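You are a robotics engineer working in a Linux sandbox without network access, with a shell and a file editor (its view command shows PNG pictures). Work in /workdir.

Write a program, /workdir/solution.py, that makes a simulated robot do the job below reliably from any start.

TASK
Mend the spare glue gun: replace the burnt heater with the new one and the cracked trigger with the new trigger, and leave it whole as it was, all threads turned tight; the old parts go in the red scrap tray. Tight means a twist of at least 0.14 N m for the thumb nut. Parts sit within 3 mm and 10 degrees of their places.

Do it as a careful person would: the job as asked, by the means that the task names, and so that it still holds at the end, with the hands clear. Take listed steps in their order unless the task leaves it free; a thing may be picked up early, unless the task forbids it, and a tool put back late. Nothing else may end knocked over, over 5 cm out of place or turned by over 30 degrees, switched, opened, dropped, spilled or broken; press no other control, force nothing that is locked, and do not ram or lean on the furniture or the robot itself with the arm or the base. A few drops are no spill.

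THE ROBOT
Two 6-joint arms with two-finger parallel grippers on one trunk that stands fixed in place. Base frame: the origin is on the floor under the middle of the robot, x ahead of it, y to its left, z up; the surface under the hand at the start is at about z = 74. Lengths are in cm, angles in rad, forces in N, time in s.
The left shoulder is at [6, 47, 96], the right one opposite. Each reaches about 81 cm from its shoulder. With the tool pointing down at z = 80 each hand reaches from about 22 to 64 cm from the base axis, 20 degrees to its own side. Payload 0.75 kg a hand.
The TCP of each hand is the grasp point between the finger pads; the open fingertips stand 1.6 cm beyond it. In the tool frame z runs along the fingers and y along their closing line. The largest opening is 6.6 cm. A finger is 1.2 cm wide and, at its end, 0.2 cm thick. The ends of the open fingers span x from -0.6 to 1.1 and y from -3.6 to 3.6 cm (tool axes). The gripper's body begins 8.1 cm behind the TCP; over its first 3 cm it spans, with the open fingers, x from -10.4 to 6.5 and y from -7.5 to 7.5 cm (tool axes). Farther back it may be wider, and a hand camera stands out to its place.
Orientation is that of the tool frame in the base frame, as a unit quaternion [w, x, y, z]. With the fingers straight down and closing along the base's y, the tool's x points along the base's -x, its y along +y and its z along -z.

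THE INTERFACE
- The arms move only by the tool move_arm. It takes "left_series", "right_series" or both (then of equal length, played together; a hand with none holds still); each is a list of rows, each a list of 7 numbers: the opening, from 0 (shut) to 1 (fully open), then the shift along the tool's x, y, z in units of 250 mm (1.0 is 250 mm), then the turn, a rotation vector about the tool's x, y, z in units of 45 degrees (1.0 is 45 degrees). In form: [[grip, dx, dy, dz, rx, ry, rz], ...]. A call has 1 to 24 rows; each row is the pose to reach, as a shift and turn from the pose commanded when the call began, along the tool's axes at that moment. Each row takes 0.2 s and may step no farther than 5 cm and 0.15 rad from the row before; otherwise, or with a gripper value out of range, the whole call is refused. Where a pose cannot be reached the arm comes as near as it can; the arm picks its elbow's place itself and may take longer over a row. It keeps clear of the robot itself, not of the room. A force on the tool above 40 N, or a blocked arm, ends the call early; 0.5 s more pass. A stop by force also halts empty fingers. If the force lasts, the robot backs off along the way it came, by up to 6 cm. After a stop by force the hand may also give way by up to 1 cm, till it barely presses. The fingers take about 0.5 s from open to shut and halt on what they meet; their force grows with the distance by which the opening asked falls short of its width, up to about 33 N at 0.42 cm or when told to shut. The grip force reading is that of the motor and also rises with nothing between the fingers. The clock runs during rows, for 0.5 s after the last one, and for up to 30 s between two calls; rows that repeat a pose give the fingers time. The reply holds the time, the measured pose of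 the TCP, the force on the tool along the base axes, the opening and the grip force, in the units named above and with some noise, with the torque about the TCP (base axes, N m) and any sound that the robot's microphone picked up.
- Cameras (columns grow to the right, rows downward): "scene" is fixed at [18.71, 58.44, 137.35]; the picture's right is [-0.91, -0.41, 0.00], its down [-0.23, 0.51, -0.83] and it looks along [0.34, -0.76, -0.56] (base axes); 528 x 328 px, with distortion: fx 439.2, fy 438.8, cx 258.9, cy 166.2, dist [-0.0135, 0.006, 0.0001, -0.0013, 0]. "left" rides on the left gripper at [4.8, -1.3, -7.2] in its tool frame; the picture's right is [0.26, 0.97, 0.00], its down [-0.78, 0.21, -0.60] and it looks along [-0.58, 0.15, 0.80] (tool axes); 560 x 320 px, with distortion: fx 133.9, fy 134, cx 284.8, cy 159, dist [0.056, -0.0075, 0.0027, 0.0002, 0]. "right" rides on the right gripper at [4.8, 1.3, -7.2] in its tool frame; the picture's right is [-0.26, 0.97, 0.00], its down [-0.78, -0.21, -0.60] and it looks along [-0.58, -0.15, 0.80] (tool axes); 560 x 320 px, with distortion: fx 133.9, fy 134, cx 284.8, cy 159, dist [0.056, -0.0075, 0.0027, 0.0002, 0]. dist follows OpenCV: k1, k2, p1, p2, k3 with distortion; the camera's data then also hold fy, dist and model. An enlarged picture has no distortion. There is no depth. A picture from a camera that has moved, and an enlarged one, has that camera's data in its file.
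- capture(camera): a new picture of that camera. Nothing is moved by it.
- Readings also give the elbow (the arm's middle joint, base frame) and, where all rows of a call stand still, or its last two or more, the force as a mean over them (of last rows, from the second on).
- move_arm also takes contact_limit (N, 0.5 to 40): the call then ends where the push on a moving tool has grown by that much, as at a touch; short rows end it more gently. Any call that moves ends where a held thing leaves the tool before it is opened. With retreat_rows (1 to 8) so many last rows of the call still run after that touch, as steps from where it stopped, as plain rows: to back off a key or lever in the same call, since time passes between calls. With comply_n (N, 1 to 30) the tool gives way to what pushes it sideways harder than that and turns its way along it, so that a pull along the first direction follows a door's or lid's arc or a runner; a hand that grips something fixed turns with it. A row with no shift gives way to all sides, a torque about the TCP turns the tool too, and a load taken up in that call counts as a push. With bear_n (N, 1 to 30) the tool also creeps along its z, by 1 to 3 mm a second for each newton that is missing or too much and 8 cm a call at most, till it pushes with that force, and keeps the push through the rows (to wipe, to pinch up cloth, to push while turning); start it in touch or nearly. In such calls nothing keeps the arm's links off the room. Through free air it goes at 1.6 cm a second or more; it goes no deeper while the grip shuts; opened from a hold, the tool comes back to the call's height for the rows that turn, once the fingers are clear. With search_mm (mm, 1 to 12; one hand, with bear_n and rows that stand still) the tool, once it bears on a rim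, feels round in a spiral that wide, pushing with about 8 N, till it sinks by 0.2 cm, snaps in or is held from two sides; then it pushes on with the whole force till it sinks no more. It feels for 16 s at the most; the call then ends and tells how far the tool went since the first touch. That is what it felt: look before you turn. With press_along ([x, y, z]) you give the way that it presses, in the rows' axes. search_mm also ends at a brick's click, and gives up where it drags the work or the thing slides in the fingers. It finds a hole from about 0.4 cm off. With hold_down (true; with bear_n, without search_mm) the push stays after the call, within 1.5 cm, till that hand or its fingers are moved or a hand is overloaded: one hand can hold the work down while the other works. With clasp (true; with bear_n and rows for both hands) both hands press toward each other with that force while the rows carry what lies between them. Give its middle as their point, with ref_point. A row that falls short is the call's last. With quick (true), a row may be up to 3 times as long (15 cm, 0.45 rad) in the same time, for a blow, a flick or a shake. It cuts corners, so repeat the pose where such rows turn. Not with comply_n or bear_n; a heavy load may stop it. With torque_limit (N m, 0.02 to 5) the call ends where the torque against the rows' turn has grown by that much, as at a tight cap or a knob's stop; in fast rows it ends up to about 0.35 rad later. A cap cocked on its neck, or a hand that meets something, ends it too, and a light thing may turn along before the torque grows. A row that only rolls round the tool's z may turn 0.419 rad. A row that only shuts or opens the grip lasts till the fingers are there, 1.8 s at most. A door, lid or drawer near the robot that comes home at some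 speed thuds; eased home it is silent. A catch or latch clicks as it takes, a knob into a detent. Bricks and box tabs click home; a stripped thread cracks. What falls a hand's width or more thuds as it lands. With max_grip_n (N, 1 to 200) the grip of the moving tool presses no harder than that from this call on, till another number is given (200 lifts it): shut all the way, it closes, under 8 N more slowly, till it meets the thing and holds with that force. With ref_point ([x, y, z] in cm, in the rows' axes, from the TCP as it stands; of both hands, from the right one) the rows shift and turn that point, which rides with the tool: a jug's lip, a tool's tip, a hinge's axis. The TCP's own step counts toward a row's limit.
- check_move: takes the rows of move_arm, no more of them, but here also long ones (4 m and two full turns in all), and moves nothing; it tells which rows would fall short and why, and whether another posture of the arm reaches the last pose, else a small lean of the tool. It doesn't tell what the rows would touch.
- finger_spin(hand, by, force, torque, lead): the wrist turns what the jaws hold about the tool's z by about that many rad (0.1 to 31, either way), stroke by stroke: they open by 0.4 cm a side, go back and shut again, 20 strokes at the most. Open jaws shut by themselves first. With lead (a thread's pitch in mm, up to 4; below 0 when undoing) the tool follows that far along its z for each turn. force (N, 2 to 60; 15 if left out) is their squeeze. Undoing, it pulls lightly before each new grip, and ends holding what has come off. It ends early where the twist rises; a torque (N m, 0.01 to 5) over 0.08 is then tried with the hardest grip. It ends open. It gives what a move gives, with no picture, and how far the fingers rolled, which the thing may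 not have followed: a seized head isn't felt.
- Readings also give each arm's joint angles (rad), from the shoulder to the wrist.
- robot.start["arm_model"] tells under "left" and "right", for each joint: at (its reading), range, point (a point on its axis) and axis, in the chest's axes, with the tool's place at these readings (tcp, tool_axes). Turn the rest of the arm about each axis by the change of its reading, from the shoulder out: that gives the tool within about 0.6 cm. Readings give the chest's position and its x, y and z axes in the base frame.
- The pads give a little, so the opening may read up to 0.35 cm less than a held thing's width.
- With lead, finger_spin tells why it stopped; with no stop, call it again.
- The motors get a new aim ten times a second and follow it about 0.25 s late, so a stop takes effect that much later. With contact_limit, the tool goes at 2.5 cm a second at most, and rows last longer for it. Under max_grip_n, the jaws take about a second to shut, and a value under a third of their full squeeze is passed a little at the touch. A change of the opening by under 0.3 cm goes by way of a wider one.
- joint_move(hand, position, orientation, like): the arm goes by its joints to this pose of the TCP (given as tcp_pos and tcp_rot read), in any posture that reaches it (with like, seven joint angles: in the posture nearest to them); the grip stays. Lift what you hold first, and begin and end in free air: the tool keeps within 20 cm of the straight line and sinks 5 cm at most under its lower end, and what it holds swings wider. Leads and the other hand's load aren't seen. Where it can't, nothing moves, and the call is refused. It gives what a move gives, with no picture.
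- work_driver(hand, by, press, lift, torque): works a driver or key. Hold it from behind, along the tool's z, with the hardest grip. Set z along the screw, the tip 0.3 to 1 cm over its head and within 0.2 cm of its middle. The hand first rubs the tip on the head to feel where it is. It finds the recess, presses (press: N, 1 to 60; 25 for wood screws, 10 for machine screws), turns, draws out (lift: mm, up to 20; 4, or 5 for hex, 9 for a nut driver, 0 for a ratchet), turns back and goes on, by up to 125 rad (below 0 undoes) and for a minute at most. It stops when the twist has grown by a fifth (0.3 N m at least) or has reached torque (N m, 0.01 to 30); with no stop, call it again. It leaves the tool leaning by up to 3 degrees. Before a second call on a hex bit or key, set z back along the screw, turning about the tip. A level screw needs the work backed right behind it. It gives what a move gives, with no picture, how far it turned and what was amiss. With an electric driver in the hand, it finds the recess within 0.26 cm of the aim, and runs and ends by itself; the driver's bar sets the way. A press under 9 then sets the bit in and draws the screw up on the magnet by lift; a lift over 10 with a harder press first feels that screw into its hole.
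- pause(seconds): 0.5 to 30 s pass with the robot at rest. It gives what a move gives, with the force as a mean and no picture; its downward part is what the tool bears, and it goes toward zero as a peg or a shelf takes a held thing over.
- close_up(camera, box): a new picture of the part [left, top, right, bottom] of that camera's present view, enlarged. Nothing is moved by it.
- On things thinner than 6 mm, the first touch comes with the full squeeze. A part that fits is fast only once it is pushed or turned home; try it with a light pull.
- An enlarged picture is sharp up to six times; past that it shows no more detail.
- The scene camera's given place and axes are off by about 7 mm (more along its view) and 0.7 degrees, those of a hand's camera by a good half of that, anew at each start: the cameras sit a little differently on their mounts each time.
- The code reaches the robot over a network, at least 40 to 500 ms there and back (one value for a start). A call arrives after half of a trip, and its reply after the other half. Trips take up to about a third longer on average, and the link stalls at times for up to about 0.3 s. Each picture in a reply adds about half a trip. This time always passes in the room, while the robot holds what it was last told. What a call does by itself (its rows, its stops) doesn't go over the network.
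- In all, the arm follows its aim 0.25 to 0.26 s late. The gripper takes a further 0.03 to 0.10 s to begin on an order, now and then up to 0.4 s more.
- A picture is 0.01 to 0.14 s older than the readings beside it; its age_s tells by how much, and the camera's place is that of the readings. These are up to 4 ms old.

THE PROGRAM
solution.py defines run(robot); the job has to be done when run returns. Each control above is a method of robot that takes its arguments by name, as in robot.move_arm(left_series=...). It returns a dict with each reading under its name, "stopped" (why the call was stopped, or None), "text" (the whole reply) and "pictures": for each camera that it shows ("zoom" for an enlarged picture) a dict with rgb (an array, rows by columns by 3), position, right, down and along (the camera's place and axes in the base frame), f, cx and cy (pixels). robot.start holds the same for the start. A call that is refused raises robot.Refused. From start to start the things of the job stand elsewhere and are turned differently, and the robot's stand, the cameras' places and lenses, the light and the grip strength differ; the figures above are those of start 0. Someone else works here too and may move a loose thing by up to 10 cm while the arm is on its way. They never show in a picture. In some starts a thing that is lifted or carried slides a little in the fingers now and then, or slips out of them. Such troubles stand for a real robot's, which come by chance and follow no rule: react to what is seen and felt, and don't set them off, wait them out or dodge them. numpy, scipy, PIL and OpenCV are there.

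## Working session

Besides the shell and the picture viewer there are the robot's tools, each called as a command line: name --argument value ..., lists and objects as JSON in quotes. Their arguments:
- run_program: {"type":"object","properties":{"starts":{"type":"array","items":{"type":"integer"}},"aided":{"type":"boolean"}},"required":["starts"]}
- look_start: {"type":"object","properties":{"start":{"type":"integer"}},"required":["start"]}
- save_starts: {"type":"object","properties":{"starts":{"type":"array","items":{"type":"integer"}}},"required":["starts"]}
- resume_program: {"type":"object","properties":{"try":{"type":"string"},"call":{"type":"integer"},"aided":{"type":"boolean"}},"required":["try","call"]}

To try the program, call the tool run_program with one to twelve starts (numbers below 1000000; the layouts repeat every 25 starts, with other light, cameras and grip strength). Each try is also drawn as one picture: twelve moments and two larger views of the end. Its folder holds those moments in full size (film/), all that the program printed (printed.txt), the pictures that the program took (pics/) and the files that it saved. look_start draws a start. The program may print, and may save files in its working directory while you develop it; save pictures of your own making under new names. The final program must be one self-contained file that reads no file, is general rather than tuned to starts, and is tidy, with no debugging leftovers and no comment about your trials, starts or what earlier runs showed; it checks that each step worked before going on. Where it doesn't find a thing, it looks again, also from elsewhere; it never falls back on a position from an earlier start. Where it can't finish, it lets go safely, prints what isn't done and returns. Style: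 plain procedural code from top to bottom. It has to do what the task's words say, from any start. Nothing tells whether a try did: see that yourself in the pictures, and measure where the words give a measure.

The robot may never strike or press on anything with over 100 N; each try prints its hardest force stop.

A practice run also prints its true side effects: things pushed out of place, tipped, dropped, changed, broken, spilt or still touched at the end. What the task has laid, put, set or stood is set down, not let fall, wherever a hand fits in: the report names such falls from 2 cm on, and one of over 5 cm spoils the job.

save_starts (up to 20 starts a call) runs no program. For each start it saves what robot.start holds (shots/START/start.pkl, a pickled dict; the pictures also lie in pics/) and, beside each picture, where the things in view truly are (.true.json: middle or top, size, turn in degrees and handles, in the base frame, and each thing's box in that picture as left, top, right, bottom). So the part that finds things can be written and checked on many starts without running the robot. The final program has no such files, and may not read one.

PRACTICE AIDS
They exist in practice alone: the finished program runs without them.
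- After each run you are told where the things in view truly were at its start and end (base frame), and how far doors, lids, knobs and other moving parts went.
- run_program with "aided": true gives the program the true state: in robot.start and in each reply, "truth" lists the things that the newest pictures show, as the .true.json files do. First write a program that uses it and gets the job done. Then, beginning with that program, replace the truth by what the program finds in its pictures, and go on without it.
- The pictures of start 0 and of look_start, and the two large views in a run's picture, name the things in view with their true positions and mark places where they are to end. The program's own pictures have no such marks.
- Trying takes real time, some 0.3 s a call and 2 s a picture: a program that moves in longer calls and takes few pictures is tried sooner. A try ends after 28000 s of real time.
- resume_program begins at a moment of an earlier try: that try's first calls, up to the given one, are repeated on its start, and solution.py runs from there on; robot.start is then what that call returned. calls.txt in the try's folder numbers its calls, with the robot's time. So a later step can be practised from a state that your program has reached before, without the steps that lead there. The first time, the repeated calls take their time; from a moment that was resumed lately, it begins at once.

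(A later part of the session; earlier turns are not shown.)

```bash
cd /workdir && cat src/e_see.py
```

```text
# ---------------------------------------------------------------- things and where they are

# Colours, as ranges of red, blue and light against the bench's beige (logarithms).
COLOURS = {"green": ((-9, -0.35), (-9, 9), (-1.3, 9)), "red": ((0.4, 9), (-0.3, 9), (-9, 9)), "orange": ((0.22, 0.9), (-9, -0.13), (-9, 9)),
           "brass": ((-0.15, 0.3), (-9, -0.2), (-9, 9)), "dark": ((-0.3, 0.35), (-0.2, 9), (-9, -0.5))}
SEEN = 0.45
ON_BENCH = (0.5, 0.5, 0.15, 0.3, 0.3, 5)
ANYHOW = (0.5, 0.5, 0.5, 10, 10, 10)


def new_thing(job, name, kind, on=None, seat=None, **more):
    """A thing of the job. One that is on another moves with it; one without a pose has not been found yet."""
    thing = {"turns": (0,), "rolls": (0,), **KINDS[kind], "name": name, "kind": kind, "on": on, "lost": on is None, **more}
    thing["pose"] = None if on is None else on["pose"] @ (SEATS[kind] if seat is None else seat)
    thing["dots"] = dots_on(thing["shape"], 0.35)
    job["things"].append(thing)
    return thing


def middle_of(thing, M=None):
    return apply(thing["pose"] if M is None else M, (thing["dots"].min(0) + thing["dots"].max(0)) / 2)


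def levelled(thing, M):
    return about(middle_of(thing, M), flat(yaw=yaw_of(M))[:3, :3] @ M[:3, :3].T) @ M


def shift(job, thing, M):
    for other in job["things"]:
        if other["on"] is thing:
            other["pose"] = M @ inv(thing["pose"]) @ other["pose"]
    thing["pose"] = M


def known(job, *but):
    return [thing for thing in job["things"] if not thing["lost"] and not any(thing is other for other in but)]


def outside_of(job, thing):
    """The shape that a thing shows, and the things near it that may hide it. The gun's body shows together with its cover."""
    lids = [other for other in known(job) if other["on"] is thing and other["kind"] == "cover"]
    shape = join(thing["shape"], *[moved(lid["shape"], inv(thing["pose"]) @ lid["pose"]) for lid in lids])
    near = [other for other in known(job, thing, *lids) if thing["pose"] is not None and norm(middle_of(other) - middle_of(thing)) < 16]
    return shape, [(other["shape"], other["pose"]) for other in near]


def refit(job, pics, thing, spread, span=0.0, turn=0.0, reach=9):
    """Corrects a thing's pose by the pictures, if they show it. Returns how well they do."""
    shape, others = outside_of(job, thing)
    M, score = fit(pics, shape, thing["pose"], spread, span, turn, others, reach)
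    if score > SEEN:
        shift(job, thing, M)
    return score


def hues(pic):
    if "hues" not in pic:
        r, g, b = np.moveaxis(np.log(cv2.GaussianBlur(pic["rgb"].astype(np.float32), (0, 0), 1.0) + 4), 2, 0)
        values = np.dstack([r - g, b - g, g])
        beige = (g > np.percentile(g, 40)) & (r - g > -0.1) & (r - g < 0.45) & (b - g < 0)
        pic["hues"] = values - np.median(values[beige] if beige.any() else values[0], axis=0)
    return pic["hues"]


def coloured(pic, colour):
    """Which pixels have a colour, the fingers aside."""
    low, high = np.array(COLOURS[colour]).T
    mask = ((hues(pic) > low) & (hues(pic) < high)).all(2).astype(np.uint8)
    for corners in np.clip(pixels(pic, pic["fingers"]), -4000, 4000).astype(np.int32):
        cv2.fillConvexPoly(mask, corners, 0)
    return cv2.morphologyEx(mask, cv2.MORPH_OPEN, np.ones((3, 3), np.uint8))


def on_plane(pic, uv, height):
    rays = np.c_[(uv - (pic["cx"], pic["cy"])) / pic["f"], np.ones(len(uv))] @ pic["pose"][:3, :3].T
    return pic["pose"][:3, 3] + rays * (height - pic["pose"][2, 3]) / np.minimum(rays[:, 2:], -0.2)


def patches(job, pic, thing):
    """The middles of the patches of a thing's colour and size in a picture, likeliest first."""
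    if not thing["colour"]:
        return []
    labels, found = cv2.connectedComponents(coloured(pic, thing["colour"]))[1], []
    for label in np.flatnonzero(np.bincount(labels.ravel())[1:] > 30) + 1:
        points = on_plane(pic, np.argwhere(labels == label)[:, ::-1], job["floor"] + thing["spot"][2])
        depth = apply(inv(pic["pose"]), points)[:, 2]
        areas = depth ** 3 / pic["f"] ** 2 / (pic["pose"][2, 3] - points[:, 2])
        size = np.log(areas.sum() / thing["area"])
        if -1.0 < size < 1.0:
            found.append((abs(size), np.average(points, 0, areas)))
    return [point for _, point in sorted(found, key=lambda patch: patch[0])[:3]]


def in_view(pic, thing, M):
    """The share of a thing that lies in the picture and not behind the fingers."""
    points = apply(inv(pic["pose"]) @ M, thing["dots"][::len(thing["dots"]) // 100 + 1])
    return (in_picture(pic, pixels(pic, points)) & ~hidden(points, pic["fingers"])).mean()


def search(job, pic, thing, points, slopes=(np.zeros(3),)):
    """The pose that suits a picture best, with the thing's spot near one of the points, turned anyhow and sloping in one of these ways."""
    shape = GUN if thing["kind"] == "body" else thing["shape"]
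    blockers, tries = blockers_in(pic, []), []
    span = 2.0 if thing["area"] > 50 else 1.2
    for point in points:
        for slope in slopes:
            for yaw in range(0, 360 // len(thing["turns"]), 24):
                M = flat(*point, yaw) @ pose(R=rot(np.radians(slope))) @ pose(-np.array(thing["spot"]))
                tries.append(rough_fit(pic, shape, M, span, 12, blockers, 70))
    spread = ANYHOW if len(slopes) > 1 else (0.5, 0.5, 0.8, 2, 2, 5)
    tries = [fit([pic], shape, M, spread, reach=14) for M, _ in sorted(tries, key=lambda t: -t[1])[:2 + len(slopes)]]
    return max([(M, score * in_view(pic, thing, M) ** 0.5) for M, score in tries], key=lambda t: t[1], default=(None, 0.0))


# ---------------------------------------------------------------- looking with the hands

CARRY = 4.6
LOOKOUTS = [(42, -4), (38, -26), (54, -24), (54, -4), (30, -8), (44, -42), (36, 14), (52, 16), (62, -38), (28, -38), (40, 32)]
SLOPES = [np.zeros(3)] + [25 * heading(a) for a in (0, 90, 180, 270)]
ON_EDGE = [np.array([0, 90, 0]), np.array([0, -90, 0]), np.array([90, 0, 0])]


def rise(hand, job, height=CARRY + 0.6):
    """Lifts the hand, with its load, straight up to a height over the board."""
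    lift = job["floor"] + height - lowest(hand, hand["at"])
    if lift > 3:
        move(hand, raised(hand["at"], lift))
    elif lift > 0.25:
        glide(hand, raised(hand["at"], lift), straight=True)


def rest(hand, job):
    """Takes a hand out of the way, to its own side."""
    if not hand["resting"]:
        rise(hand, job, 9)
        travel(hand, pose((36, 42 * hand["side"], job["floor"] + 25), tool_down(0)))
        hand["resting"] = True


def take_turn(hand, job):
    """Makes room for one hand to work. At its first turn it learns where it truly is."""
    for other in job["hands"]:
        if other is not hand:
            rest(other, job)
    hand["resting"] = False
    if not hand["trued"] and not job["gun"]["lost"]:
        study_gun(hand, job)


def hand_for(job, point):
    """The hand to look at a place with: one that is at work, if it gets near."""
    return min(job["hands"], key=lambda hand: max(distance(hand, point), 62) + 3 * hand["resting"] + 4 * (not hand["trued"]) + 0.1 * hand["side"])


def view_from_above(hand, job, point, height, radius, turn=0.0):
    """Takes the open hand over a place and returns a picture of it."""
    way, far = bearing(hand, point), distance(hand, point)
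    tool = pose((*(np.asarray(point)[:2] + heading(way)[:2] * min(1.8, 63 - far)), job["floor"] + height),
                tool_down(way + turn, np.clip(2 * (far - 53), 0, 22), way))
    for _ in range(15):
        if margin(hand, tool) < 0:
            tool = pose(-heading(way)) @ tool
    if hand["holds"] is None:
        ask_opening(hand, FULL_OPENING)
    rise(hand, job)
    travel(hand, tool)
    return close_view(hand, level(ring(radius, *point[:2], n=8), job["floor"] + 1))


def study_gun(hand, job):
    """Looks at the gun from several sides and corrects the hand's readings by what it sees."""
    gun, views = job["gun"], []
    G, shape = gun["pose"], outside_of(job, gun)[0]
    way = bearing(hand, G[:3, 3])
    middle = G[:3, 3] + heading(way) * min(0, 55 - distance(hand, G[:3, 3]))
    ask_opening(hand, FULL_OPENING)
    for out, up, yaw, lean in ((0, 14, 0, 0), (0, 14, 120, 0), (4, 10, 50, 20), (4, 10, -50, 20), (0, 14, -120, 0), (0, 9, 0, 0)):
        target = pose(middle + out * heading(way) + (0, 0, up), tool_down(way + yaw, lean, way))
        if margin(hand, target) < 0:
            continue
        travel(hand, target)
        if not views and not find_mount(hand):
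            continue
        pic = close_view(hand, apply(G, level(OUTLINE, 2)))
        seen = fit([pic], shape, G, (1, 1, 1, 3, 3, 3), 2.0 if views else 3.5, 6, reach=14)[0]
        seen, score = fit([pic], shape, seen, (1, 1, 1, 3, 3, 3), 0.4, 1)
        if score > 0.55:
            G = seen
            views.append((hand["joints"], inv(pic["pose"]) @ seen))
    if len(views) < 3:
        raise Setback("the %s camera doesn't show the gun well" % hand["name"])
    G, spread = true_up(hand, views, G, job["floor"])
    print("   trued", ps(G), round(spread, 3), len(views))  # DEV
    if any(other["trued"] for other in job["hands"]):
        hand["base"] = gun["pose"] @ inv(G)
        locate(hand, hand["read"])
    else:
        shift(job, gun, G)
        job["floor"] = G[2, 3]
    hand["trued"] = True


def taken(job, thing, point):
    """Whether a small thing that is known lies at a point."""
    return any(other["kind"] in ("nut", "heater") and norm((apply(other["pose"], other["dots"]) - point)[:, :2], axis=1).min() < 0.4
               for other in known(job, thing) if other["on"] is None)


def inspect(job, thing, point):
    """Looks for a thing near a point, closely and from two sides. Returns whether it is there."""
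    hand = hand_for(job, point)
    take_turn(hand, job)
    big = thing["area"] > 50
    height, radius = (15, 11) if big else (8.5, 6.5)
    first = view_from_above(hand, job, point, height, radius, -30)
    points = [p for p in patches(job, first, thing) if norm((p - point)[:2]) < radius and not taken(job, thing, p)]
    if not thing["colour"]:
        points = [point + (x, y, 0) for x in (-2.4, 0, 2.4) for y in (-2.4, 0, 2.4)]
    M, score = search(job, first, thing, points)
    if score < 0.62 and not big:
        M, score = max((M, score), search(job, first, thing, points, SLOPES + ON_EDGE), key=lambda t: t[1])
    if score < 0.35:
        return False
    shape = GUN if thing["kind"] == "body" else thing["shape"]
    second = view_from_above(hand, job, middle_of(thing, M), height, radius, 30)
    if hand["trued"]:
        M, score = fit([second, first], shape, M, ANYHOW, reach=14)
    else:
        M, score = fit([second], shape, M, ANYHOW, 2.0, 5, reach=14)
    print("   inspect", thing["name"], ps(M), round(tilt_of(M)), round(score, 2))  # DEV
    if score < 0.5:
        return False
    M = min([M @ about(middle_of(thing, np.eye(4)), rot([np.radians(roll), 0, 0])) for roll in thing["rolls"]], key=tilt_of)
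    if tilt_of(M) < 5:
        M = levelled(thing, M)
    if thing["pose"] is None:
        thing["pose"] = M
    shift(job, thing, M)
    gun = job["gun"]
    in_gun = thing is not gun and cv2.pointPolygonTest(OUTLINE.astype(np.float32), apply(inv(gun["pose"]), middle_of(thing))[:2].tolist(), False) > 0
    thing["lost"], thing["on"] = False, gun if in_gun else None
    return True


def find(job, thing):
    """Finds a thing: first where it was last, then from above that place and from the other lookouts."""
    places = [np.array([x, y, job["floor"]]) for x, y in LOOKOUTS]
    if thing["pose"] is not None:
        last = np.r_[apply(thing["pose"], thing["spot"])[:2], job["floor"] + thing["spot"][2]]
        if inspect(job, thing, last):
            return
        places = [last] + sorted(places, key=lambda place: norm(place - last))
        job["overviews"].clear()
    for place in places:
        key = tuple(place[:2])
        if key not in job["overviews"]:
            hand = hand_for(job, place)
            take_turn(hand, job)
            job["overviews"][key] = view_from_above(hand, job, place, 18, 14)
        pic = job["overviews"][key]
        for point in patches(job, pic, thing):
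            if not taken(job, thing, point) and search(job, pic, thing, [point])[1] > 0.3 and inspect(job, thing, point):
                return
    raise Trouble("the %s isn't to be seen" % thing["name"])
```

```bash
cd /workdir && cat src/f_carry.py
```

```text
# ---------------------------------------------------------------- planning a carry

LEANS = (0, 8, -8, 15, -15, 21, -21, 26, -26, 31, -31)
SPARE = 1.3
TRIES = 4


def grips_on(thing):
    """The poses that the tool may take on a thing, in the thing's axes, each with what speaks against it."""
    grips = []
    for number, yaw in enumerate(thing["headings"]):
        for lean in LEANS:
            tips = np.add(thing["grip"], (0, 0, 0.4 * abs(np.sin(np.radians(lean)))))
            grips.append((pose(tips, tool_down(yaw, lean, yaw)) @ pose((-PAD, 0, -TIP)), 1.5 * number if thing["kind"] == "trigger" else 0))
    return grips


def obstacles(job, *but):
    return np.vstack([apply(thing["pose"], thing["dots"]) for thing in known(job, *but)] + job["blocked"])


def clearance(job, tool, width, opening, dots):
    """How far the fingers, between two openings, and the gripper's body stay from the dots and the bench."""
    x, y, z = apply(inv(tool), dots).T
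    up, y = np.clip(TIP - z, 0, 5.6), np.abs(y)
    fingers = np.max([z - TIP, -0.16 - 0.36 * up - x, x - 0.84 - 0.2 * up, width / 2 - y, y - opening / 2 - 0.18 - 0.42 * up], 0)
    body = np.max([z + 8.1, -10.4 - x, x - 6.5, y - 7.5], 0)
    camera = np.max([z + 6.8, 2.5 - x, x - 7.2, y - 3.5], 0)
    corners = apply(tool, [(-10.4, 0, -8.1), (6.5, 7.5, -8.1), (6.5, -7.5, -8.1), (7.2, 0, -6.8)])
    return min(fingers.min(), body.min() - 0.4, camera.min() - 0.4, corners[:, 2].min() - job["floor"] - 0.6)


def strain(hand, job, tool, width, dots, care=1.0):
    """What speaks against a hand's gripping at this pose; None if it can't. care: how much room it is to leave."""
    lean = 180 - tilt_of(tool)
    room = min(margin(hand, tool), margin(hand, raised(tool, 4.5))) if lean < 40 else -1
    if room < 0.04 * (care - 1):
        return None
    gap = clearance(job, tool, width, width + SPARE, dots)
    if gap < 0.2 * care - 0.12:
        return None
    behind = apply(inv(job["gun"]["pose"]) @ tool, level(rect(-10.4, 7.2, -7.5, 7.5), -8.1))
    over_leaflet = np.maximum(behind[:, 1] - 0.7 * behind[:, 2] - 16, 0) * (np.abs(behind[:, 0]) < 30)
    stretched = max(1.05 - posture(hand, tool)[2] + hand["offsets"][2], 0)
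    return (lean / 22) ** 2 + 5 * stretched ** 2 + 8 * max(0.08 - room, 0) + 2 * max(0.25 - gap, 0) + 2 * over_leaflet.max()


def holds_at(job, thing, M, choices, dots):
    """Those of the choices (cost, hand, grip) that work with the thing at pose M, cheapest first."""
    found = [(strain(hand, job, M @ grip, thing["width"], dots), cost, hand, grip) for cost, hand, grip in choices]
    return sorted([(more + cost, hand, grip) for more, cost, hand, grip in found if more is not None], key=lambda hold: hold[0])


def free_places(job, thing, anchor, room, gap, near, step=2.0):
    """Places (cost, anchor, pose in its axes) within a room where the thing would lie a gap clear of all else, nearest first."""
    (x, y, z), half = room
    others = apply(inv(anchor["pose"]), obstacles(job, thing, *([anchor] if anchor["kind"] == "tray" else [])))
    tree, dots = cKDTree(others[:, :2]), thing["dots"][np.unique(np.round(thing["dots"][:, :2] / 0.8), axis=0, return_index=True)[1]]
    middle = np.r_[middle_of(thing, np.eye(4))[:2], 0]
    spots = np.array([(x + a * step, y + b * step, z) for a in range(-int(half[0] / step), int(half[0] / step) + 1)
                      for b in range(-int(half[1] / step), int(half[1] / step) + 1)])
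    places = []
    for yaw in range(0, 360, 30):
        turned = flat(yaw=yaw) @ pose(-middle)
        points = spots[:, None] + apply(turned, dots)
        fits = (np.abs(points[..., :2] - (x, y)) < half).all((1, 2)) & (apply(anchor["pose"], points)[..., 0].min(1) > 24)
        gaps = tree.query(points[fits][..., :2], distance_upper_bound=gap + 1.5)[0].min(1, initial=gap + 1.5)
        places += [(0.1 * norm(apply(anchor["pose"], spot)[:2] - near[:2]) + 0.5 * (gap + 1.5 - g), anchor, pose(spot) @ turned)
                   for spot, g in zip(spots[fits], gaps) if g > gap]
    return sorted(places, key=lambda place: place[0])


def on_board(job, thing, near):
    return free_places(job, thing, job["gun"], BOARD_ROOM, 2.2, near)


def best_place(job, thing, holds, places, dots, onward=None):
    """The cheapest (cost, hand, grip, place) among the holds and the places, or None. onward: choices of which one has to work there too."""
    best = None
    for number, place in enumerate(places):
        M = place[1]["pose"] @ place[2]
        if best is not None and holds[0][0] + place[0] >= best[0] - 0.3:
            break
        useful = [hold for hold in holds if distance(hold[1], M[:3, 3]) < 75 and (best is None or hold[0] + place[0] < best[0])]
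        thorough = number < 12 or number % 37 == 0
        there = holds_at(job, thing, M, useful if thorough else useful[:4], dots)
        next_holds = [(0,)] if onward is None or not there else holds_at(job, thing, M, onward[:10], dots)
        if there and next_holds:
            cost = there[0][0] + place[0] + next_holds[0][0] - (onward[0][0] if onward else 0)
            if best is None or cost < best[0]:
                best = (cost, *there[0][1:], place)
    return best


def plan(job, thing, places):
    """The hand, the grip and the place for the thing's next carry, and whether that is one of the places or a stop on the way."""
    dots = obstacles(job, thing)
    choices = [(cost + 1.5 * hand["resting"] + 1.5 * (not hand["trued"]), hand, grip) for hand in job["hands"] for grip, cost in grips_on(thing)]
    holder = [hand for hand in job["hands"] if hand["holds"] is thing]
    holds = [(0, holder[0], inv(thing["held"]))] if holder else holds_at(job, thing, thing["pose"], choices, dots)
    if not holds:
        raise Trouble("no hand gets a grip on the %s" % thing["name"])
    best = best_place(job, thing, holds, places, dots)
    if best:
        return (*best[1:], True)
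    for _, anchor, seat in places[::len(places) // 40 + 1]:
        onward = holds_at(job, thing, anchor["pose"] @ seat, choices, dots)
        near = (thing["pose"][:3, 3] + (anchor["pose"] @ seat)[:3, 3]) / 2
        best = onward and best_place(job, thing, holds, on_board(job, thing, near), dots, onward)
        if best:
            return (*best[1:], False)
    raise Trouble("the hands can't take the %s to its place" % thing["name"])


# ---------------------------------------------------------------- picking up and putting down

IN_PLACE = (0.3, 0.3, 0.05, 0.1, 0.1, 0.5)
IN_SEAT = (0.15, 0.15, 0.015, 0.2, 0.2, 3)
LYING = (0.5, 0.5, 0.05, 0.3, 0.3, 5)
NUDGES = [(0, 0), (0, 0), (0.1, 0), (-0.1, 0), (0, 0.1), (0, -0.1), (0.2, 0), (-0.2, 0)]


def view_of(hand, *items):
    """A close picture of things (thing, pose), large ones only as far as they lie near the fingertips."""
    tips = apply(hand["at"], (0, 0, TIP))
    points = np.vstack([apply(M, thing["dots"][::5]) for thing, M in items])
    return close_view(hand, np.vstack([points[norm((points - tips)[:, :2], axis=1) < 8], around(tips - (0, 0, 1), 2.5)]))


def see_gun(job, pic):
    """Corrects the gun's pose. Returns whether it was seen."""
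    gun = job["gun"]
    shift(job, gun, levelled(gun, gun["pose"]))
    score = refit(job, [pic], gun, IN_PLACE, 0.4, 1)
    print("   gun", ps(job["gun"]["pose"]), round(score, 2))  # DEV
    return score > SEEN or refit(job, [pic], gun, IN_PLACE, 2.0, 8) > SEEN


def see_thing(hand, job, thing):
    """Corrects the pose of a thing that lies under the hand. Returns whether it was seen there."""
    gun = job["gun"]
    pic = view_of(hand, (thing, thing["pose"]), *[(gun, gun["pose"])] * (thing["on"] is gun))
    if thing["on"] is gun and not see_gun(job, pic):
        return False
    shape, others = outside_of(job, thing)
    if thing["on"] is gun:
        M, score = fit([pic], shape, thing["pose"], IN_SEAT, others=others)
    else:
        M, score = fit([pic], shape, thing["pose"], LYING, 0.8, 6, others)
    loose, loose_score = fit([pic], shape, M, ANYHOW, others=others, reach=16)
    print("   see", thing["name"], ps(inv(gun["pose"]) @ M), round(score, 2), "loose", ps(inv(gun["pose"]) @ loose), round(loose_score, 2))  # DEV
    if loose_score > score + 0.12:
        M, score = loose, loose_score
    if score > SEEN:
        shift(job, thing, M)
    return score > SEEN


def see_load(hand, job, pic):
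    """Corrects where the held thing sits in the fingers. It can slide and swing between the pads, but hardly otherwise."""
    thing = hand["holds"]
    shape, others = outside_of(job, thing)
    guess, pads = pic["tool"] @ thing["held"], pic["tool"] @ pose((PAD, 0, TIP - 0.4))
    M, score = fit([pic], shape, guess, (0.15, 0.15, 0.02, 0.4, 0.4, 2), others=others)
    shape, play_in_pads = moved(shape, inv(pads) @ guess), (0.5, 0.2, 0.3, 1, 8, 3)
    tries = [fit([pic], shape, pads, play_in_pads, others=others, reach=20)]
    if max(score, tries[0][1]) < 0.9 * thing["best score"]:
        tries += [fit([pic], shape, pads @ pose((0, 0, slide), rot([0, np.radians(swing), 0])), play_in_pads, 1.0, 4, others, 20)
                  for swing in (-25, -12, 0, 12, 25) for slide in (0, 0.5)]
    loose, loose_score = max(tries, key=lambda t: t[1])
    print("   load", ps(inv(guess) @ M), round(score, 2), "loose", ps(inv(pads) @ loose), round(loose_score, 2))  # DEV
    if loose_score > score + 0.08:
        M, score = loose @ inv(pads) @ guess, loose_score
    if score < SEEN:
        raise Setback("the %s doesn't show in the fingers" % thing["name"])
    thing["held"], thing["pose"], thing["best score"] = inv(pic["tool"]) @ M, M, score


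def take_hold(hand, thing):
    """Notes that the shut fingers have a thing between them."""
    if not thing["width"] - 0.5 < hand["opening"] < thing["width"] + 0.3:
        raise Setback("the fingers didn't close on the %s" % thing["name"])
    thing["held"], thing["best score"] = inv(hand["at"]) @ thing["pose"], 0.6
    hand["holds"], thing["on"] = thing, None


def lift_out(hand, entry):
    """Lifts the load straight up and gently, till it is clear of its seat."""
    start = hand["at"]
    for height in np.arange(0.4, entry + 1.6, 0.5):
        glide(hand, raised(start, height), free=False, straight=True)
        if hand["at"][2, 3] > start[2, 3] + entry + 0.2:
            return
    raise Setback("the %s sticks in its seat" % hand["holds"]["name"])


def pick(hand, job, thing, grip):
    top = apply(thing["pose"], thing["dots"])[:, 2].max()
    entry = thing["entry"] if thing["on"] is job["gun"] else 0
    ask_opening(hand, thing["width"] + SPARE)
    rise(hand, job)
    travel(hand, at_height(hand, thing["pose"] @ grip, job["floor"] + CARRY + 0.4))
    glide(hand, at_height(hand, thing["pose"] @ grip, top + 1.2))
    if not see_thing(hand, job, thing):
        thing["lost"] = True
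        raise Setback("the %s isn't where it was" % thing["name"])
    tool = thing["pose"] @ grip
    settle(hand, at_height(hand, tool, top + 0.5), 0.15, 0.35, 3)
    glide(hand, raised(tool, 0.15), straight=True)
    if not settle(hand, tool, 0.1, 0.13, 5) and not settle(hand, tool, 0.25, 0.25, 2):
        raise Setback("the fingers don't get round the %s" % thing["name"])
    miss = (hand["at"] - tool)[:3, 3]  # DEV
    set_opening(hand, 0, max_grip_n=job["squeeze"])
    print("   gripped", thing["name"], hand["opening"], miss.round(2), (hand["at"] - tool)[:3, 3].round(2), hand["joints"].round(2))  # DEV
    if abs(miss_of(hand, tool)[1]) > 0.45:
        raise Setback("the fingers closed too high or too low on the %s" % thing["name"])
    thing["pose"] = pose(-(inv(hand["at"]) @ tool)[1, 3] * hand["at"][:3, 1]) @ thing["pose"]
    take_hold(hand, thing)
    if entry:
        lift_out(hand, entry)
    rise(hand, job, CARRY)


def lower(hand, goal, height):
    """Lowers the load from a height over its goal till it bears on something. Returns how far above the goal that is."""
    trace = [(hand["at"] - raised(goal, height))[:3, 3].round(2)]  # DEV
    while height > -0.9:
        height -= 0.4
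        glide(hand, raised(goal, height), free=False, straight=True)
        trace.append(((hand["at"] - goal)[:3, 3].round(2).tolist(), hand["push"]))  # DEV
        if miss_of(hand, goal)[1] > height + 0.15 and hand["push"] > TOUCH:
            break
    print("   lower", *trace)  # DEV
    return miss_of(hand, goal)[1]


def let_go(hand, job, place):
    """Opens the fingers, lifts them clear and looks whether the thing lies at its place."""
    thing, (_, anchor, seat) = hand["holds"], place
    hand["holds"], thing["pose"] = None, anchor["pose"] @ seat
    thing["on"] = anchor if seat[2, 3] > 0.1 else None
    set_opening(hand, thing["width"] + SPARE)
    glide(hand, at_height(hand, hand["at"], apply(thing["pose"], thing["dots"])[:, 2].max() + 1.2), straight=True)
    if not see_thing(hand, job, thing):
        thing["lost"] = True
        raise Setback("the %s doesn't lie where it was put" % thing["name"])


def tool_for(hand, job, place):
    """The tool's pose with which the held thing is at a place."""
    thing = hand["holds"]
    tool = place[1]["pose"] @ place[2] @ inv(thing["held"])
    if strain(hand, job, tool, thing["width"], obstacles(job, thing), 0.0) is None:
        raise Setback("the %s has shifted in the fingers" % thing["name"])
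    return tool


def set_down(hand, job, thing, place):
    """Sets the held thing down on the board or in the tray."""
    _, anchor, seat = place
    travel(hand, at_height(hand, tool_for(hand, job, place), job["floor"] + CARRY))
    see_load(hand, job, view_of(hand, (thing, thing["pose"])))
    if anchor["kind"] == "tray":
        if refit(job, [close_view(hand, apply(anchor["pose"], anchor["dots"][::20]))], anchor, LYING, 1.0, 4) < SEEN:
            anchor["lost"] = True
            raise Setback("the tray isn't where it was")
    goal = tool_for(hand, job, place)
    for height in (2.2, 0.6):
        glide(hand, raised(goal, height), straight=True)
        if hand["push"] > TOUCH:
            break
    if lower(hand, goal, height) > 0.5:
        job["blocked"].append(apply(anchor["pose"] @ seat, thing["dots"]))
        raise Setback("something lies where the %s was to go" % thing["name"])
    let_go(hand, job, place)


def aside(hand, job, tool):
    """A pose near the given one from which the camera sees past the load to the most of the gun."""
    gun, thing = job["gun"], hand["holds"]

    def sight(M):
        pic = {**hand["lens"], "f": 400.0, "fy": 400.0, "cx": 1000, "cy": 1000, "rgb": np.zeros((2000, 2000, 1), np.uint8), "dist": np.zeros(5)}
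        V = inv(M @ hand["mount"])
        blockers = [apply(V @ M, finger_triangles(hand["opening"])), apply(V @ M @ thing["held"], thing["shape"]["tris"])]
        return len(edge_samples(pic, gun["shape"], V @ gun["pose"], blockers)[0]) * (margin(hand, M) > 0)

    return max([pose(6 * heading(way)) @ tool for way in range(0, 360, 45)], key=sight)


def fit_in(hand, job, thing, place):
    """Lowers the held thing into its seat in the gun; where it lands on the rim, looks again and tries a little to the side."""
    gun, entry = job["gun"], thing["entry"]
    above = at_height(hand, raised(tool_for(hand, job, place), entry + 0.6), job["floor"] + CARRY)
    travel(hand, aside(hand, job, above) if thing["kind"] == "cover" else above)
    for attempt, nudge in enumerate([None] + NUDGES):
        if attempt:
            settle(hand, raised(tool_for(hand, job, place), entry + 0.5), 0.15, 0.25, 2)
        pic = view_of(hand, (thing, thing["pose"]), (gun, gun["pose"]))
        see_load(hand, job, pic)
        if not (attempt and thing["kind"] == "cover") and not see_gun(job, pic):
            raise Setback("the gun doesn't show under the %s" % thing["name"])
        if not attempt:
            glide(hand, at_height(hand, raised(tool_for(hand, job, place), entry + 0.6), job["floor"] + CARRY - 0.2))
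            continue
        goal = tool_for(hand, job, place)
        goal = pose(goal[:3, :2] @ nudge * (1, 1, 0)) @ goal
        settle(hand, raised(goal, entry + 0.25), 0.05, 0.2, 6)
        if lower(hand, goal, entry + 0.25) < min(0.25, entry / 2):
            return let_go(hand, job, place)
        lift_out(hand, goal[2, 3] + entry - hand["at"][2, 3])
    raise Setback("the %s doesn't go into its seat" % thing["name"])


def sits_at(thing, place):
    """Whether a thing lies as it would at a place, give or take the play of its seat."""
    D = inv(place[1]["pose"] @ place[2]) @ thing["pose"]
    return norm(D[:2, 3]) < 0.22 and abs(D[2, 3]) < 0.2 and tilt_of(D) < 5 and (abs(yaw_of(D)) < 6 or thing["kind"] == "nut")


def bring(job, thing, places):
    """Takes a thing to one of the places that places() lists, by way of a stop on the board if need be."""
    for _ in range(TRIES):
        hand = None
        try:
            if thing["lost"]:
                find(job, thing)
            hand, grip, place, arrives = plan(job, thing, places())
            print("  plan", thing["name"], hand["name"], ps(thing["pose"] @ grip), ps(place[1]["pose"] @ place[2]), arrives, job_clock(job))  # DEV
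            take_turn(hand, job)
            if hand["holds"] is None:
                pick(hand, job, thing, grip)
            rise(hand, job, CARRY)
            snug = place[1] is job["gun"] and place[2][2, 3] > 0.1
            (fit_in if snug else set_down)(hand, job, thing, place)
            if snug and not sits_at(thing, place):
                raise Setback("the %s doesn't sit right" % thing["name"])
            if arrives:
                return
        except Setback as setback:
            print("Again:", setback)
            if hand and hand["holds"] is None:
                set_opening(hand, thing["width"] + SPARE)
    raise Trouble("the %s didn't get to its place" % thing["name"])
```

```bash
cd /workdir && cat src/g_nuts.py src/h_job.py tools/dev.py solution.py
```

```text
# ---------------------------------------------------------------- thumb nuts

# The thread's pitch (cm) and length (degrees); the grips (N) to run a nut and to tighten it.
PITCH, THREAD, LAST_TURN = 0.08, 2160, 280
LIGHT, FIRM = 10, 26
# The twists to be read on a nut that has come home and on a tight one (N m): well over the 0.14 asked for, as the joints' friction adds to them.
SNUG, TIGHT = 0.11, 0.24
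# A far nut is turned with the tool leaning out to it. Leans, and how far the hand then turns to either side (degrees).
STROKES = ((0, 150), (10, 75), (15, 70), (20, 65), (25, 60), (30, 55), (30, 45), (32, 35))


def nut_grip(hand, nut, turn, lean):
    """The tool's pose on a nut, turned so far from the arm's own heading. An upright tool has its axis on the nut's."""
    foot = nut["pose"][:3, 3]
    yaw = bearing(hand, foot) + turn
    slant = np.sin(np.radians(lean))
    return pose(foot + (0, 0, 0.38 + 0.2 * slant), tool_down(yaw, lean, yaw)) @ pose((-PAD - 0.4 * slant if lean else 0, 0, -TIP))


def turn_of(hand, nut, lean):
    """How far the tool is turned from the arm's own heading."""
    return wrap(yaw_of(hand["at"] @ inv(nut_grip(hand, nut, 0, lean))))


def stroke_for(job, nut):
    """The hand that turns a nut best, its lean, and its turn to either side."""
    for lean, sweep in STROKES:
        for hand in sorted(job["hands"], key=lambda hand: hand["resting"]):
            if all(margin(hand, nut_grip(hand, nut, turn, lean)) > 0 for turn in (-sweep, 0, sweep)):
                return hand, lean, sweep
    raise Trouble("no hand can turn the %s" % nut["name"])


def height_of(job, nut):
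    return (inv(job["gun"]["pose"]) @ nut["pose"])[2, 3]


def on_stud(job, nut):
    if nut["lost"]:
        find(job, nut)
    return nut["on"] is job["gun"] and norm(apply(inv(job["gun"]["pose"]), middle_of(nut))[:2] - nut["stud"]) < 0.4


def see_nut(hand, job, nut):
    """Corrects the gun's pose and the height of a nut on its stud. Returns whether the nut was seen."""
    gun = job["gun"]
    pic = close_view(hand, around(nut["pose"][:3, 3], 4.5))
    if not see_gun(job, pic):
        raise Setback("the gun doesn't show under the %s" % nut["name"])
    M, score = fit([pic], NUT, gun["pose"] @ flat(*nut["stud"], height_of(job, nut)), (0.02, 0.02, 0.3, 0.1, 0.1, 0.1), reach=14)
    print("   nut", (inv(gun["pose"]) @ M)[:3, 3].round(3), round(score, 2))  # DEV
    if score > 0.38:
        nut["pose"] = gun["pose"] @ flat(*nut["stud"], (inv(gun["pose"]) @ M)[2, 3])
    return score > 0.38


def come_to_nut(hand, job, nut, lean):
    """Puts the open fingers round a nut on its stud."""
    take_turn(hand, job)
    ask_opening(hand, nut["width"] + SPARE)
    rise(hand, job, 6)
    travel(hand, at_height(hand, nut_grip(hand, nut, 0, lean), job["floor"] + 6.5))
    glide(hand, raised(nut_grip(hand, nut, 0, lean), 2.0))
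    if not see_nut(hand, job, nut):
        nut["lost"] = True
        raise Setback("the %s isn't on its stud" % nut["name"])
    settle(hand, raised(nut_grip(hand, nut, 0, lean), 1.4), 0.2, 0.35, 3)
    glide(hand, nut_grip(hand, nut, 0, lean), straight=True)


def turn_to(hand, nut, turn, lean, lift=0.0, step=None, **options):
    """Turns the tool about a nut's axis to a heading, and raises it or lets it bear down by a little."""
    angle = turn - turn_of(hand, nut, lean)
    count = int(abs(angle) / (step or (7.9 if lean else 23.2))) + 1
    shares = np.arange(1, count + 1) / count
    if lean:
        arc = [raised(about(nut["pose"][:3, 3], rot([0, 0, np.radians(angle * s)])) @ hand["at"], lift * min(1, 4 * s)) for s in shares]
        return follow(hand, arc, bearing_down=lift <= 0, **options)
    aim = hand["aim"]
    if lift < 0:
        hand["way"] = np.where(np.arange(6) == 1, 1, hand["way"])
        aim = aim_for(hand, inverse(hand, raised(hand["at"], lift), hand["joints"]), hand["way"])
    return play(hand, [aim] * (lift < 0) + [aim @ flat(yaw=-angle * s) for s in shares], **options)


def stroke(hand, job, nut, first, last, lean, force, lift=0.0):
    """Takes a new grip on a nut at one heading and turns it to another. Returns how far the fingers turned."""
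    ask_opening(hand, nut["width"] + SPARE)
    turn_to(hand, nut, first, lean, 0.1)
    seen = see_nut(hand, job, nut)
    grip = nut_grip(hand, nut, first, lean)
    if not settle(hand, grip, 0.2, 0.2, 0) and not settle(hand, grip, 0.13, 0.2, 3) and not settle(hand, grip, 0.35, 0.35, 2):
        raise Setback("the fingers don't get round the %s" % nut["name"])
    ask_opening(hand, 0)
    before = miss_of(hand, grip)  # DEV
    turn_to(hand, nut, last, lean, lift, max_grip_n=force)
    print("   stroke", np.round(before, 2), np.round(miss_of(hand, nut_grip(hand, nut, last, lean)), 2), hand["opening"], hand["push"], job_clock(job))  # DEV
    if hand["opening"] < 1.4:
        nut["lost"] = not seen
        raise Setback("the fingers missed the %s" % nut["name"])
    return turn_of(hand, nut, lean) - first


def comes_off(hand, job, nut):
    """Lifts a gripped nut a little. Where the gun comes along, puts both back and returns False."""
    gun, start = job["gun"], hand["at"]
    nut["pose"] = gun["pose"] @ flat(*nut["stud"], NUT_FREE)
    take_hold(hand, nut)
    lift_out(hand, nut["entry"])
    pic, shape = close_view(hand, around(nut["pose"][:3, 3], 4.5)), outside_of(job, gun)[0]
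    stayed, followed = [fit([pic], shape, M @ gun["pose"], (0.3, 0.3, 0.05, tilt, tilt, 1), 0.4, 1, [(NUT, nut["pose"])])[1]
                        for M, tilt in ((np.eye(4), 0.2), (hand["at"] @ inv(start), 1.5))]
    print("   stayed", stayed, "followed", followed)  # DEV
    if followed > stayed + 0.05:
        glide(hand, start, free=False, straight=True)
        hand["holds"], nut["on"] = None, gun
    return hand["holds"] is nut


def undo(job, nut):
    """Turns a nut off its stud and ends holding it."""
    hand, lean, sweep = stroke_for(job, nut)
    come_to_nut(hand, job, nut, lean)
    for _ in range(THREAD // sweep):
        turned = stroke(hand, job, nut, -sweep, sweep, lean, FIRM if nut["left"] > THREAD - 100 else LIGHT)
        nut.setdefault("tight", height_of(job, nut))
        left = THREAD - (height_of(job, nut) - nut["tight"]) / PITCH * 360
        nut["left"] = max(nut["left"], left - 400) - turned
        print("   left", round(nut["left"]), round(left))  # DEV
        if nut["left"] < -200:
            if comes_off(hand, job, nut):
                return
            nut["left"] = 100
    raise Trouble("the %s doesn't come off" % nut["name"])


def tighten(hand, job, nut, lean, sweep, force):
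    """Turns a nut on in small steps, with a grip that slips before the thread would strip. Returns the twists that it read, least first."""
    turn, twists = sweep - 6, [0.0, 0.0]
    stroke(hand, job, nut, sweep, turn, lean, force)
    height = np.clip(miss_of(hand, nut_grip(hand, nut, turn, lean))[1], -0.1, 0.15)
    while turn > -sweep and sorted(twists)[-2] < TIGHT:
        turn = max(turn - (6 if twists[-1] > SNUG else 13), -sweep)
        grip = raised(nut_grip(hand, nut, turn, lean), height)
        twists.append(glide(hand, grip, free=False)[hand["name"] + "_moment"][2])
        print("   step", turn, twists[-1], hand["opening"], np.round(miss_of(hand, grip), 2), hand["push"])  # DEV
        if hand["opening"] < 1.6 or miss_of(hand, grip)[0] > 0.45:
            return sorted(twists[:-1])
    return sorted(twists)


def do_up(job, nut):
    """Sets a nut on its stud, runs it down the thread and tightens it."""
    if not on_stud(job, nut):
        bring(job, nut, lambda: seats_for(job, nut, flat(*nut["stud"], NUT_FREE)))
        nut["left"] = THREAD
    hand, lean, sweep = stroke_for(job, nut)
    come_to_nut(hand, job, nut, lean)
    for _ in range(THREAD // sweep):
        if nut["left"] < LAST_TURN + 60:
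            break
        half = min(sweep, (nut["left"] - LAST_TURN) / 2)
        turned = stroke(hand, job, nut, half, -half, lean, LIGHT, -0.2 if height_of(job, nut) > nut["tight"] + 0.38 else 0.0)
        nut["left"] = 0.75 * nut["left"] + 0.25 * (height_of(job, nut) - nut["tight"]) / PITCH * 360 + turned
        print("   left", round(nut["left"]))  # DEV
    else:
        raise Trouble("the %s doesn't take its thread" % nut["name"])
    force = FIRM
    for _ in range(14):
        twist = tighten(hand, job, nut, max(lean, 4), min(sweep, 60), force)[-2]
        print("   twist", twist, job_clock(job))  # DEV
        if twist >= TIGHT:
            set_opening(hand, nut["width"] + SPARE)
            if see_nut(hand, job, nut) and height_of(job, nut) < nut["tight"] + 0.2:
                return rise(hand, job, 6)
            raise Setback("the %s is tight but not home" % nut["name"])
        force = min(force + 2 * (twist > SNUG), 32)
    raise Trouble("the %s doesn't get tight" % nut["name"])
# ---------------------------------------------------------------- the job

BENCH, BOARD = 74.0, 1.2


def new_job(robot):
    job = {"hands": [new_hand(robot, "left"), new_hand(robot, "right")], "things": [], "overviews": {}, "blocked": [],
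           "floor": BENCH + BOARD, "squeeze": 15}
    job["gun"] = new_thing(job, "glue gun", "body")
    return job


def seats_for(job, thing, seat):
    return [(0, job["gun"], seat @ flat(yaw=turn)) for turn in thing["turns"]]


def park(job, thing):
    near = apply(job["gun"]["pose"], (-4, -12, 0) if thing["kind"] == "cover" else (10, 2, 0))
    bring(job, thing, lambda: on_board(job, thing, near))


def scrap(job, thing, tray):
    def places():
        if tray["lost"]:
            find(job, tray)
        inside = free_places(job, thing, tray, TRAY_ROOM, 0.7, thing["pose"][:3, 3], 0.7)
        return sorted([(cost * 0.2 - 0.6 * norm(middle_of(thing, seat)[:2]), anchor, seat) for cost, anchor, seat in inside], key=lambda place: place[0])

    bring(job, thing, places)


def link_seat(job, trigger, feeder):
    """The link's pose in the gun, with its eyes on the pins of the trigger and the feeder as they stand."""
    a, b = apply(inv(job["gun"]["pose"]), [apply(trigger["pose"], (*TRIGGER_PIN, 1.8)), apply(feeder["pose"], (0, 0, 1.8))])
    return flat(*(a + b)[:2] / 2, SEATS["link"][2, 3], np.degrees(np.arctan2(*(b - a)[1::-1])))


def free_hands(job):
    """Opens and lifts the hands that are at work and hold nothing."""
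    for hand in job["hands"]:
        if not hand["resting"] and hand["holds"] is None:
            set_opening(hand, min(max(hand["opening"], 2.0) + SPARE, FULL_OPENING))
            rise(hand, job)


def repeat(step, job, *things):
    """Does a step, beginning it anew after a setback."""
    for _ in range(TRIES):
        try:
            return step(job, *things)
        except Setback as setback:
            print("Again:", setback)
            last = setback
            free_hands(job)
    raise Trouble(str(last))


def put_in(job, thing):
    bring(job, thing, lambda: seats_for(job, thing, SEATS[thing["kind"]]))


def take_off(job, nut):
    if on_stud(job, nut):
        undo(job, nut)
    park(job, nut)


def put_link(job, link, trigger, feeder):
    for hand in job["hands"]:
        if not hand["resting"] and hand["holds"] is None:
            see_thing(hand, job, feeder)
    bring(job, link, lambda: seats_for(job, link, link_seat(job, trigger, feeder)))


def stand_back(job):
    """Sets down what a hand still holds and takes both hands out of the way."""
    for hand in job["hands"]:
        if hand["holds"]:
            try:
                park(job, hand["holds"])
            except Trouble:
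                if hand["holds"]:
                    move(hand, raised(hand["at"], job["floor"] - lowest(hand, hand["at"])), contact_limit=6)
                    hand["holds"] = None
    free_hands(job)
    for hand in job["hands"]:
        rest(hand, job)


def steps_for(job):
    """The things of the job, and what is to be done with them once the gun is found."""
    gun = job["gun"]
    cover, link, feeder = [new_thing(job, name, name, gun) for name in ("cover", "link", "feeder")]
    old_heater = new_thing(job, "burnt heater", "heater", gun, colour="dark", spot=(-0.5, 0, 1.6), area=13)
    old_trigger = new_thing(job, "cracked trigger", "trigger", gun, colour=None)
    nuts = [new_thing(job, name, "nut", gun, flat(*stud, NUT_TIGHT), stud=stud, left=THREAD) for name, stud in zip(("upper nut", "lower nut"), STUDS)]
    tray, heater, trigger = new_thing(job, "scrap tray", "tray"), new_thing(job, "new heater", "heater"), new_thing(job, "new trigger", "trigger")
    return [*[("find", find, thing) for thing in (tray, heater, trigger)],
            *[("take off", take_off, nut) for nut in nuts],
            ("take off", park, cover), ("take off", park, link),
            ("scrap", scrap, old_heater, tray), ("scrap", scrap, old_trigger, tray),
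            ("put in", put_in, heater), ("put in", put_in, trigger),
            ("put back", put_link, link, trigger, feeder), ("put back", put_in, cover),
            *[("do up", do_up, nut) for nut in nuts]]


def run(robot):
    job = new_job(robot)
    steps = [("find", find, job["gun"]), ("mend", None, job["gun"])]
    try:
        repeat(find, job, job["gun"])
        steps = steps_for(job)
        while steps:
            repeat(steps[0][1], job, *steps[0][2:])
            steps.pop(0)
            dev_step(job, steps)  # DEV
    except (Trouble, Setback, robot.Refused) as trouble:
        print("Stopped: %s." % trouble)
    try:
        stand_back(job)
    except (Trouble, Setback, robot.Refused) as trouble:
        print("The hands aren't clear: %s." % trouble)
    print("Not done: " + ", ".join("%s the %s" % (verb, thing["name"]) for verb, _, thing, *_ in steps) if steps else "The glue gun is mended.")
"""development harness: loads the sources, counts calls, logs pictures"""
import sys,pickle,glob,json,time,os
sys.path.insert(0,'/workdir/tools')
exec(open('/workdir/tools/ba.py').read())
for _f in sorted(glob.glob('/workdir/src/[c-y]_*.py')): exec(compile(open(_f).read(),_f,'exec'))
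PICS=[]
_placed=placed
def placed(hand,pic):
    pic=_placed(hand,pic); pic['hand']=hand['name']; pic['opening']=hand['opening']; PICS.append(pic); return pic
def dump(state=None):
    pickle.dump([{k:v for k,v in p.items() if k not in('tones','hues') and not isinstance(k,tuple)} for p in PICS],open('pics.pkl','wb'))
    if state is not None: pickle.dump(strip(state),open('state.pkl','wb'))
def strip(s):
    if isinstance(s,dict): return {k:strip(v) for k,v in s.items() if k not in('robot','tones')}
    if isinstance(s,(list,tuple)): return type(s)(strip(v) for v in s)
    return s
def brief(r):
    return ' | '.join(l for l in r['text'].split('\n') if not l.startswith(('left_','right_','chest')) and 'joints allow' not in l)
def ps(M): return f"{M[:3,3].round(2)} rv{np.degrees(rotvec(M)).round(1)}"
def lastrun(k=-1): return sorted(glob.glob('/workdir/runs/*'),key=lambda d:int(os.path.basename(d).split('_')[0]))[k]
def show(pic,items,scale=1,**kw):
    V=inv(pic['pose']); return draw(pic,[(s,V@M) for s,M in items],scale,[pic['fingers']],**kw)
class Proxy:
    def __init__(s,robot,base=0,loud=False): s._r=robot; s.n=base; s.start=robot.start; s.Refused=robot.Refused; s.loud=loud; s.clock=0; s.last=None
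    def __getattr__(s,k):
        f=getattr(s._r,k)
        def g(**kw):
            s.n+=1
            t=time.time(); c=s.clock; r=f(**kw); s.clock=r.get('clock',s.clock); s.last=r
            open('times.txt','a').write(f'{s.n} {k} sim {s.clock-c:.1f} real {time.time()-t:.1f} at {time.time()%10000:.0f} open {r.get("right_opening")}\n')
            if 'clock' in r:
                b=brief(r)
                if '|' in b or r['stopped']: print(f'   [{s.n}]',k,b,'STOP:' if r['stopped'] else '',r['stopped'] or '')
            return r
        return g
def ckpt(robot,name,state):
    pickle.dump(strip(state),open(f'ck_{name}.pkl','wb')); print(f'## checkpoint {name} at call {robot.n}, t={robot.clock}')
def restore(robot,run,name):
    st=pickle.load(open(glob.glob(f'/workdir/runs/{run}*/ck_{name}.pkl')[0],'rb'))
    for h in st['H'].values(): h.update(robot=robot,drift=np.zeros(6),push=0,way=np.zeros(6),resting=False,holds=None)
    return st
def job_clock(job): return getattr(job['hands'][0]['robot'],'clock',0)
def dv(job,thing): return ps(inv(job['gun']['pose'])@thing['pose'])
def truth_of(robot,names=None):
    T=[t for t in robot.last.get('truth',[]) if 'centre' in t]
    return ' '.join(f"{t['name'][-9:]}{t['centre']}/{t['yaw']:.0f}"+(f"/t{t['tilt']}" if t['tilt'] else '') for t in T if (names is None or any(n in t['name'] for n in names)) and 'board' not in t['name'] and 'leaflet' not in t['name'])
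def save(robot,name,job):
    hs=job['hands']; rb=hs[0]['robot']; ov=job['overviews']; job['overviews']={}
    for h in hs: h['robot']=None
    pickle.dump(job,open(f'ck_{name}.pkl','wb'))
    for h in hs: h['robot']=rb
    job['overviews']=ov
    print(f'## checkpoint {name} at call {robot.n}, t={robot.clock}')
def load(robot,run,name):
    job=pickle.load(open(glob.glob(f'/workdir/runs/{run}*/ck_{name}.pkl')[0],'rb'))
    for h in job['hands']: h['robot']=robot; h.setdefault('drift',np.zeros(6)); h.setdefault('push',0)
    for t in job['things']: t.update(KINDS[t['kind']],**({'colour':t['colour']} if 'colour' in t else {}))
    return job
def named(job,name): return [t for t in job['things'] if t['name']==name][0]
LOG=[]
_note=note
def note(hand,reply):
    if 'aim' not in hand: return _note(hand,reply)
    before=hand['joints']-hand['offsets']; aim=hand['aim']
    try: return _note(hand,reply)
    finally:
        q=hand['joints']-hand['offsets']; qa=inverse(hand,hand['base']@aim,q); n=hand['name']
        LOG.append(dict(n=getattr(hand['robot'],'n',0),hand=n,before=before,q=q,aim=qa,way=np.array(hand['way']),drift=hand['drift'].copy(),holds=hand['holds'] and hand['holds']['name'],who=sys._getframe(1).f_code.co_name,
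          force=reply[n+'_contact_force'],moment=reply[n+'_moment'],at=hand['at'],opening=hand['opening'],clock=reply['clock']))
_dump=dump
def dump(state=None):
    _dump(state); pickle.dump(LOG,open('log.pkl','wb'))

def dev_step(job,steps):
    rb=job['hands'][0]['robot']; k=len(steps)
    job['steps']=[(v,f.__name__,*t) for v,f,*t in steps]
    save(rb,f'{k:02d}',job); del job['steps']
    print('   next:',steps[0][0] if steps else '',steps[0][2]['name'] if steps else '',truth_of(rb))
_run=run
def full(robot):
    robot=Proxy(robot,0)
    try: _run(robot)
    finally: dump()
def resume(robot,run,name,call,count=99):
    robot=Proxy(robot,call); job=load(robot,run,name)
    steps=[(v,globals()[f],*t) for v,f,*t in job.pop('steps')]
    for h in job['hands']:
        note(h,robot.start)
        if not h['resting']: glide(h,raised(h['at'],0.3))
    try:
        while steps and count:
            repeat(steps[0][1],job,*steps[0][2:]); steps.pop(0); dev_step(job,steps); count-=1
    except (Trouble,Setback) as e: print('TROUBLE',e)
    finally: dump()
exec(open('/workdir/tools/dev.py').read())
run=full
```

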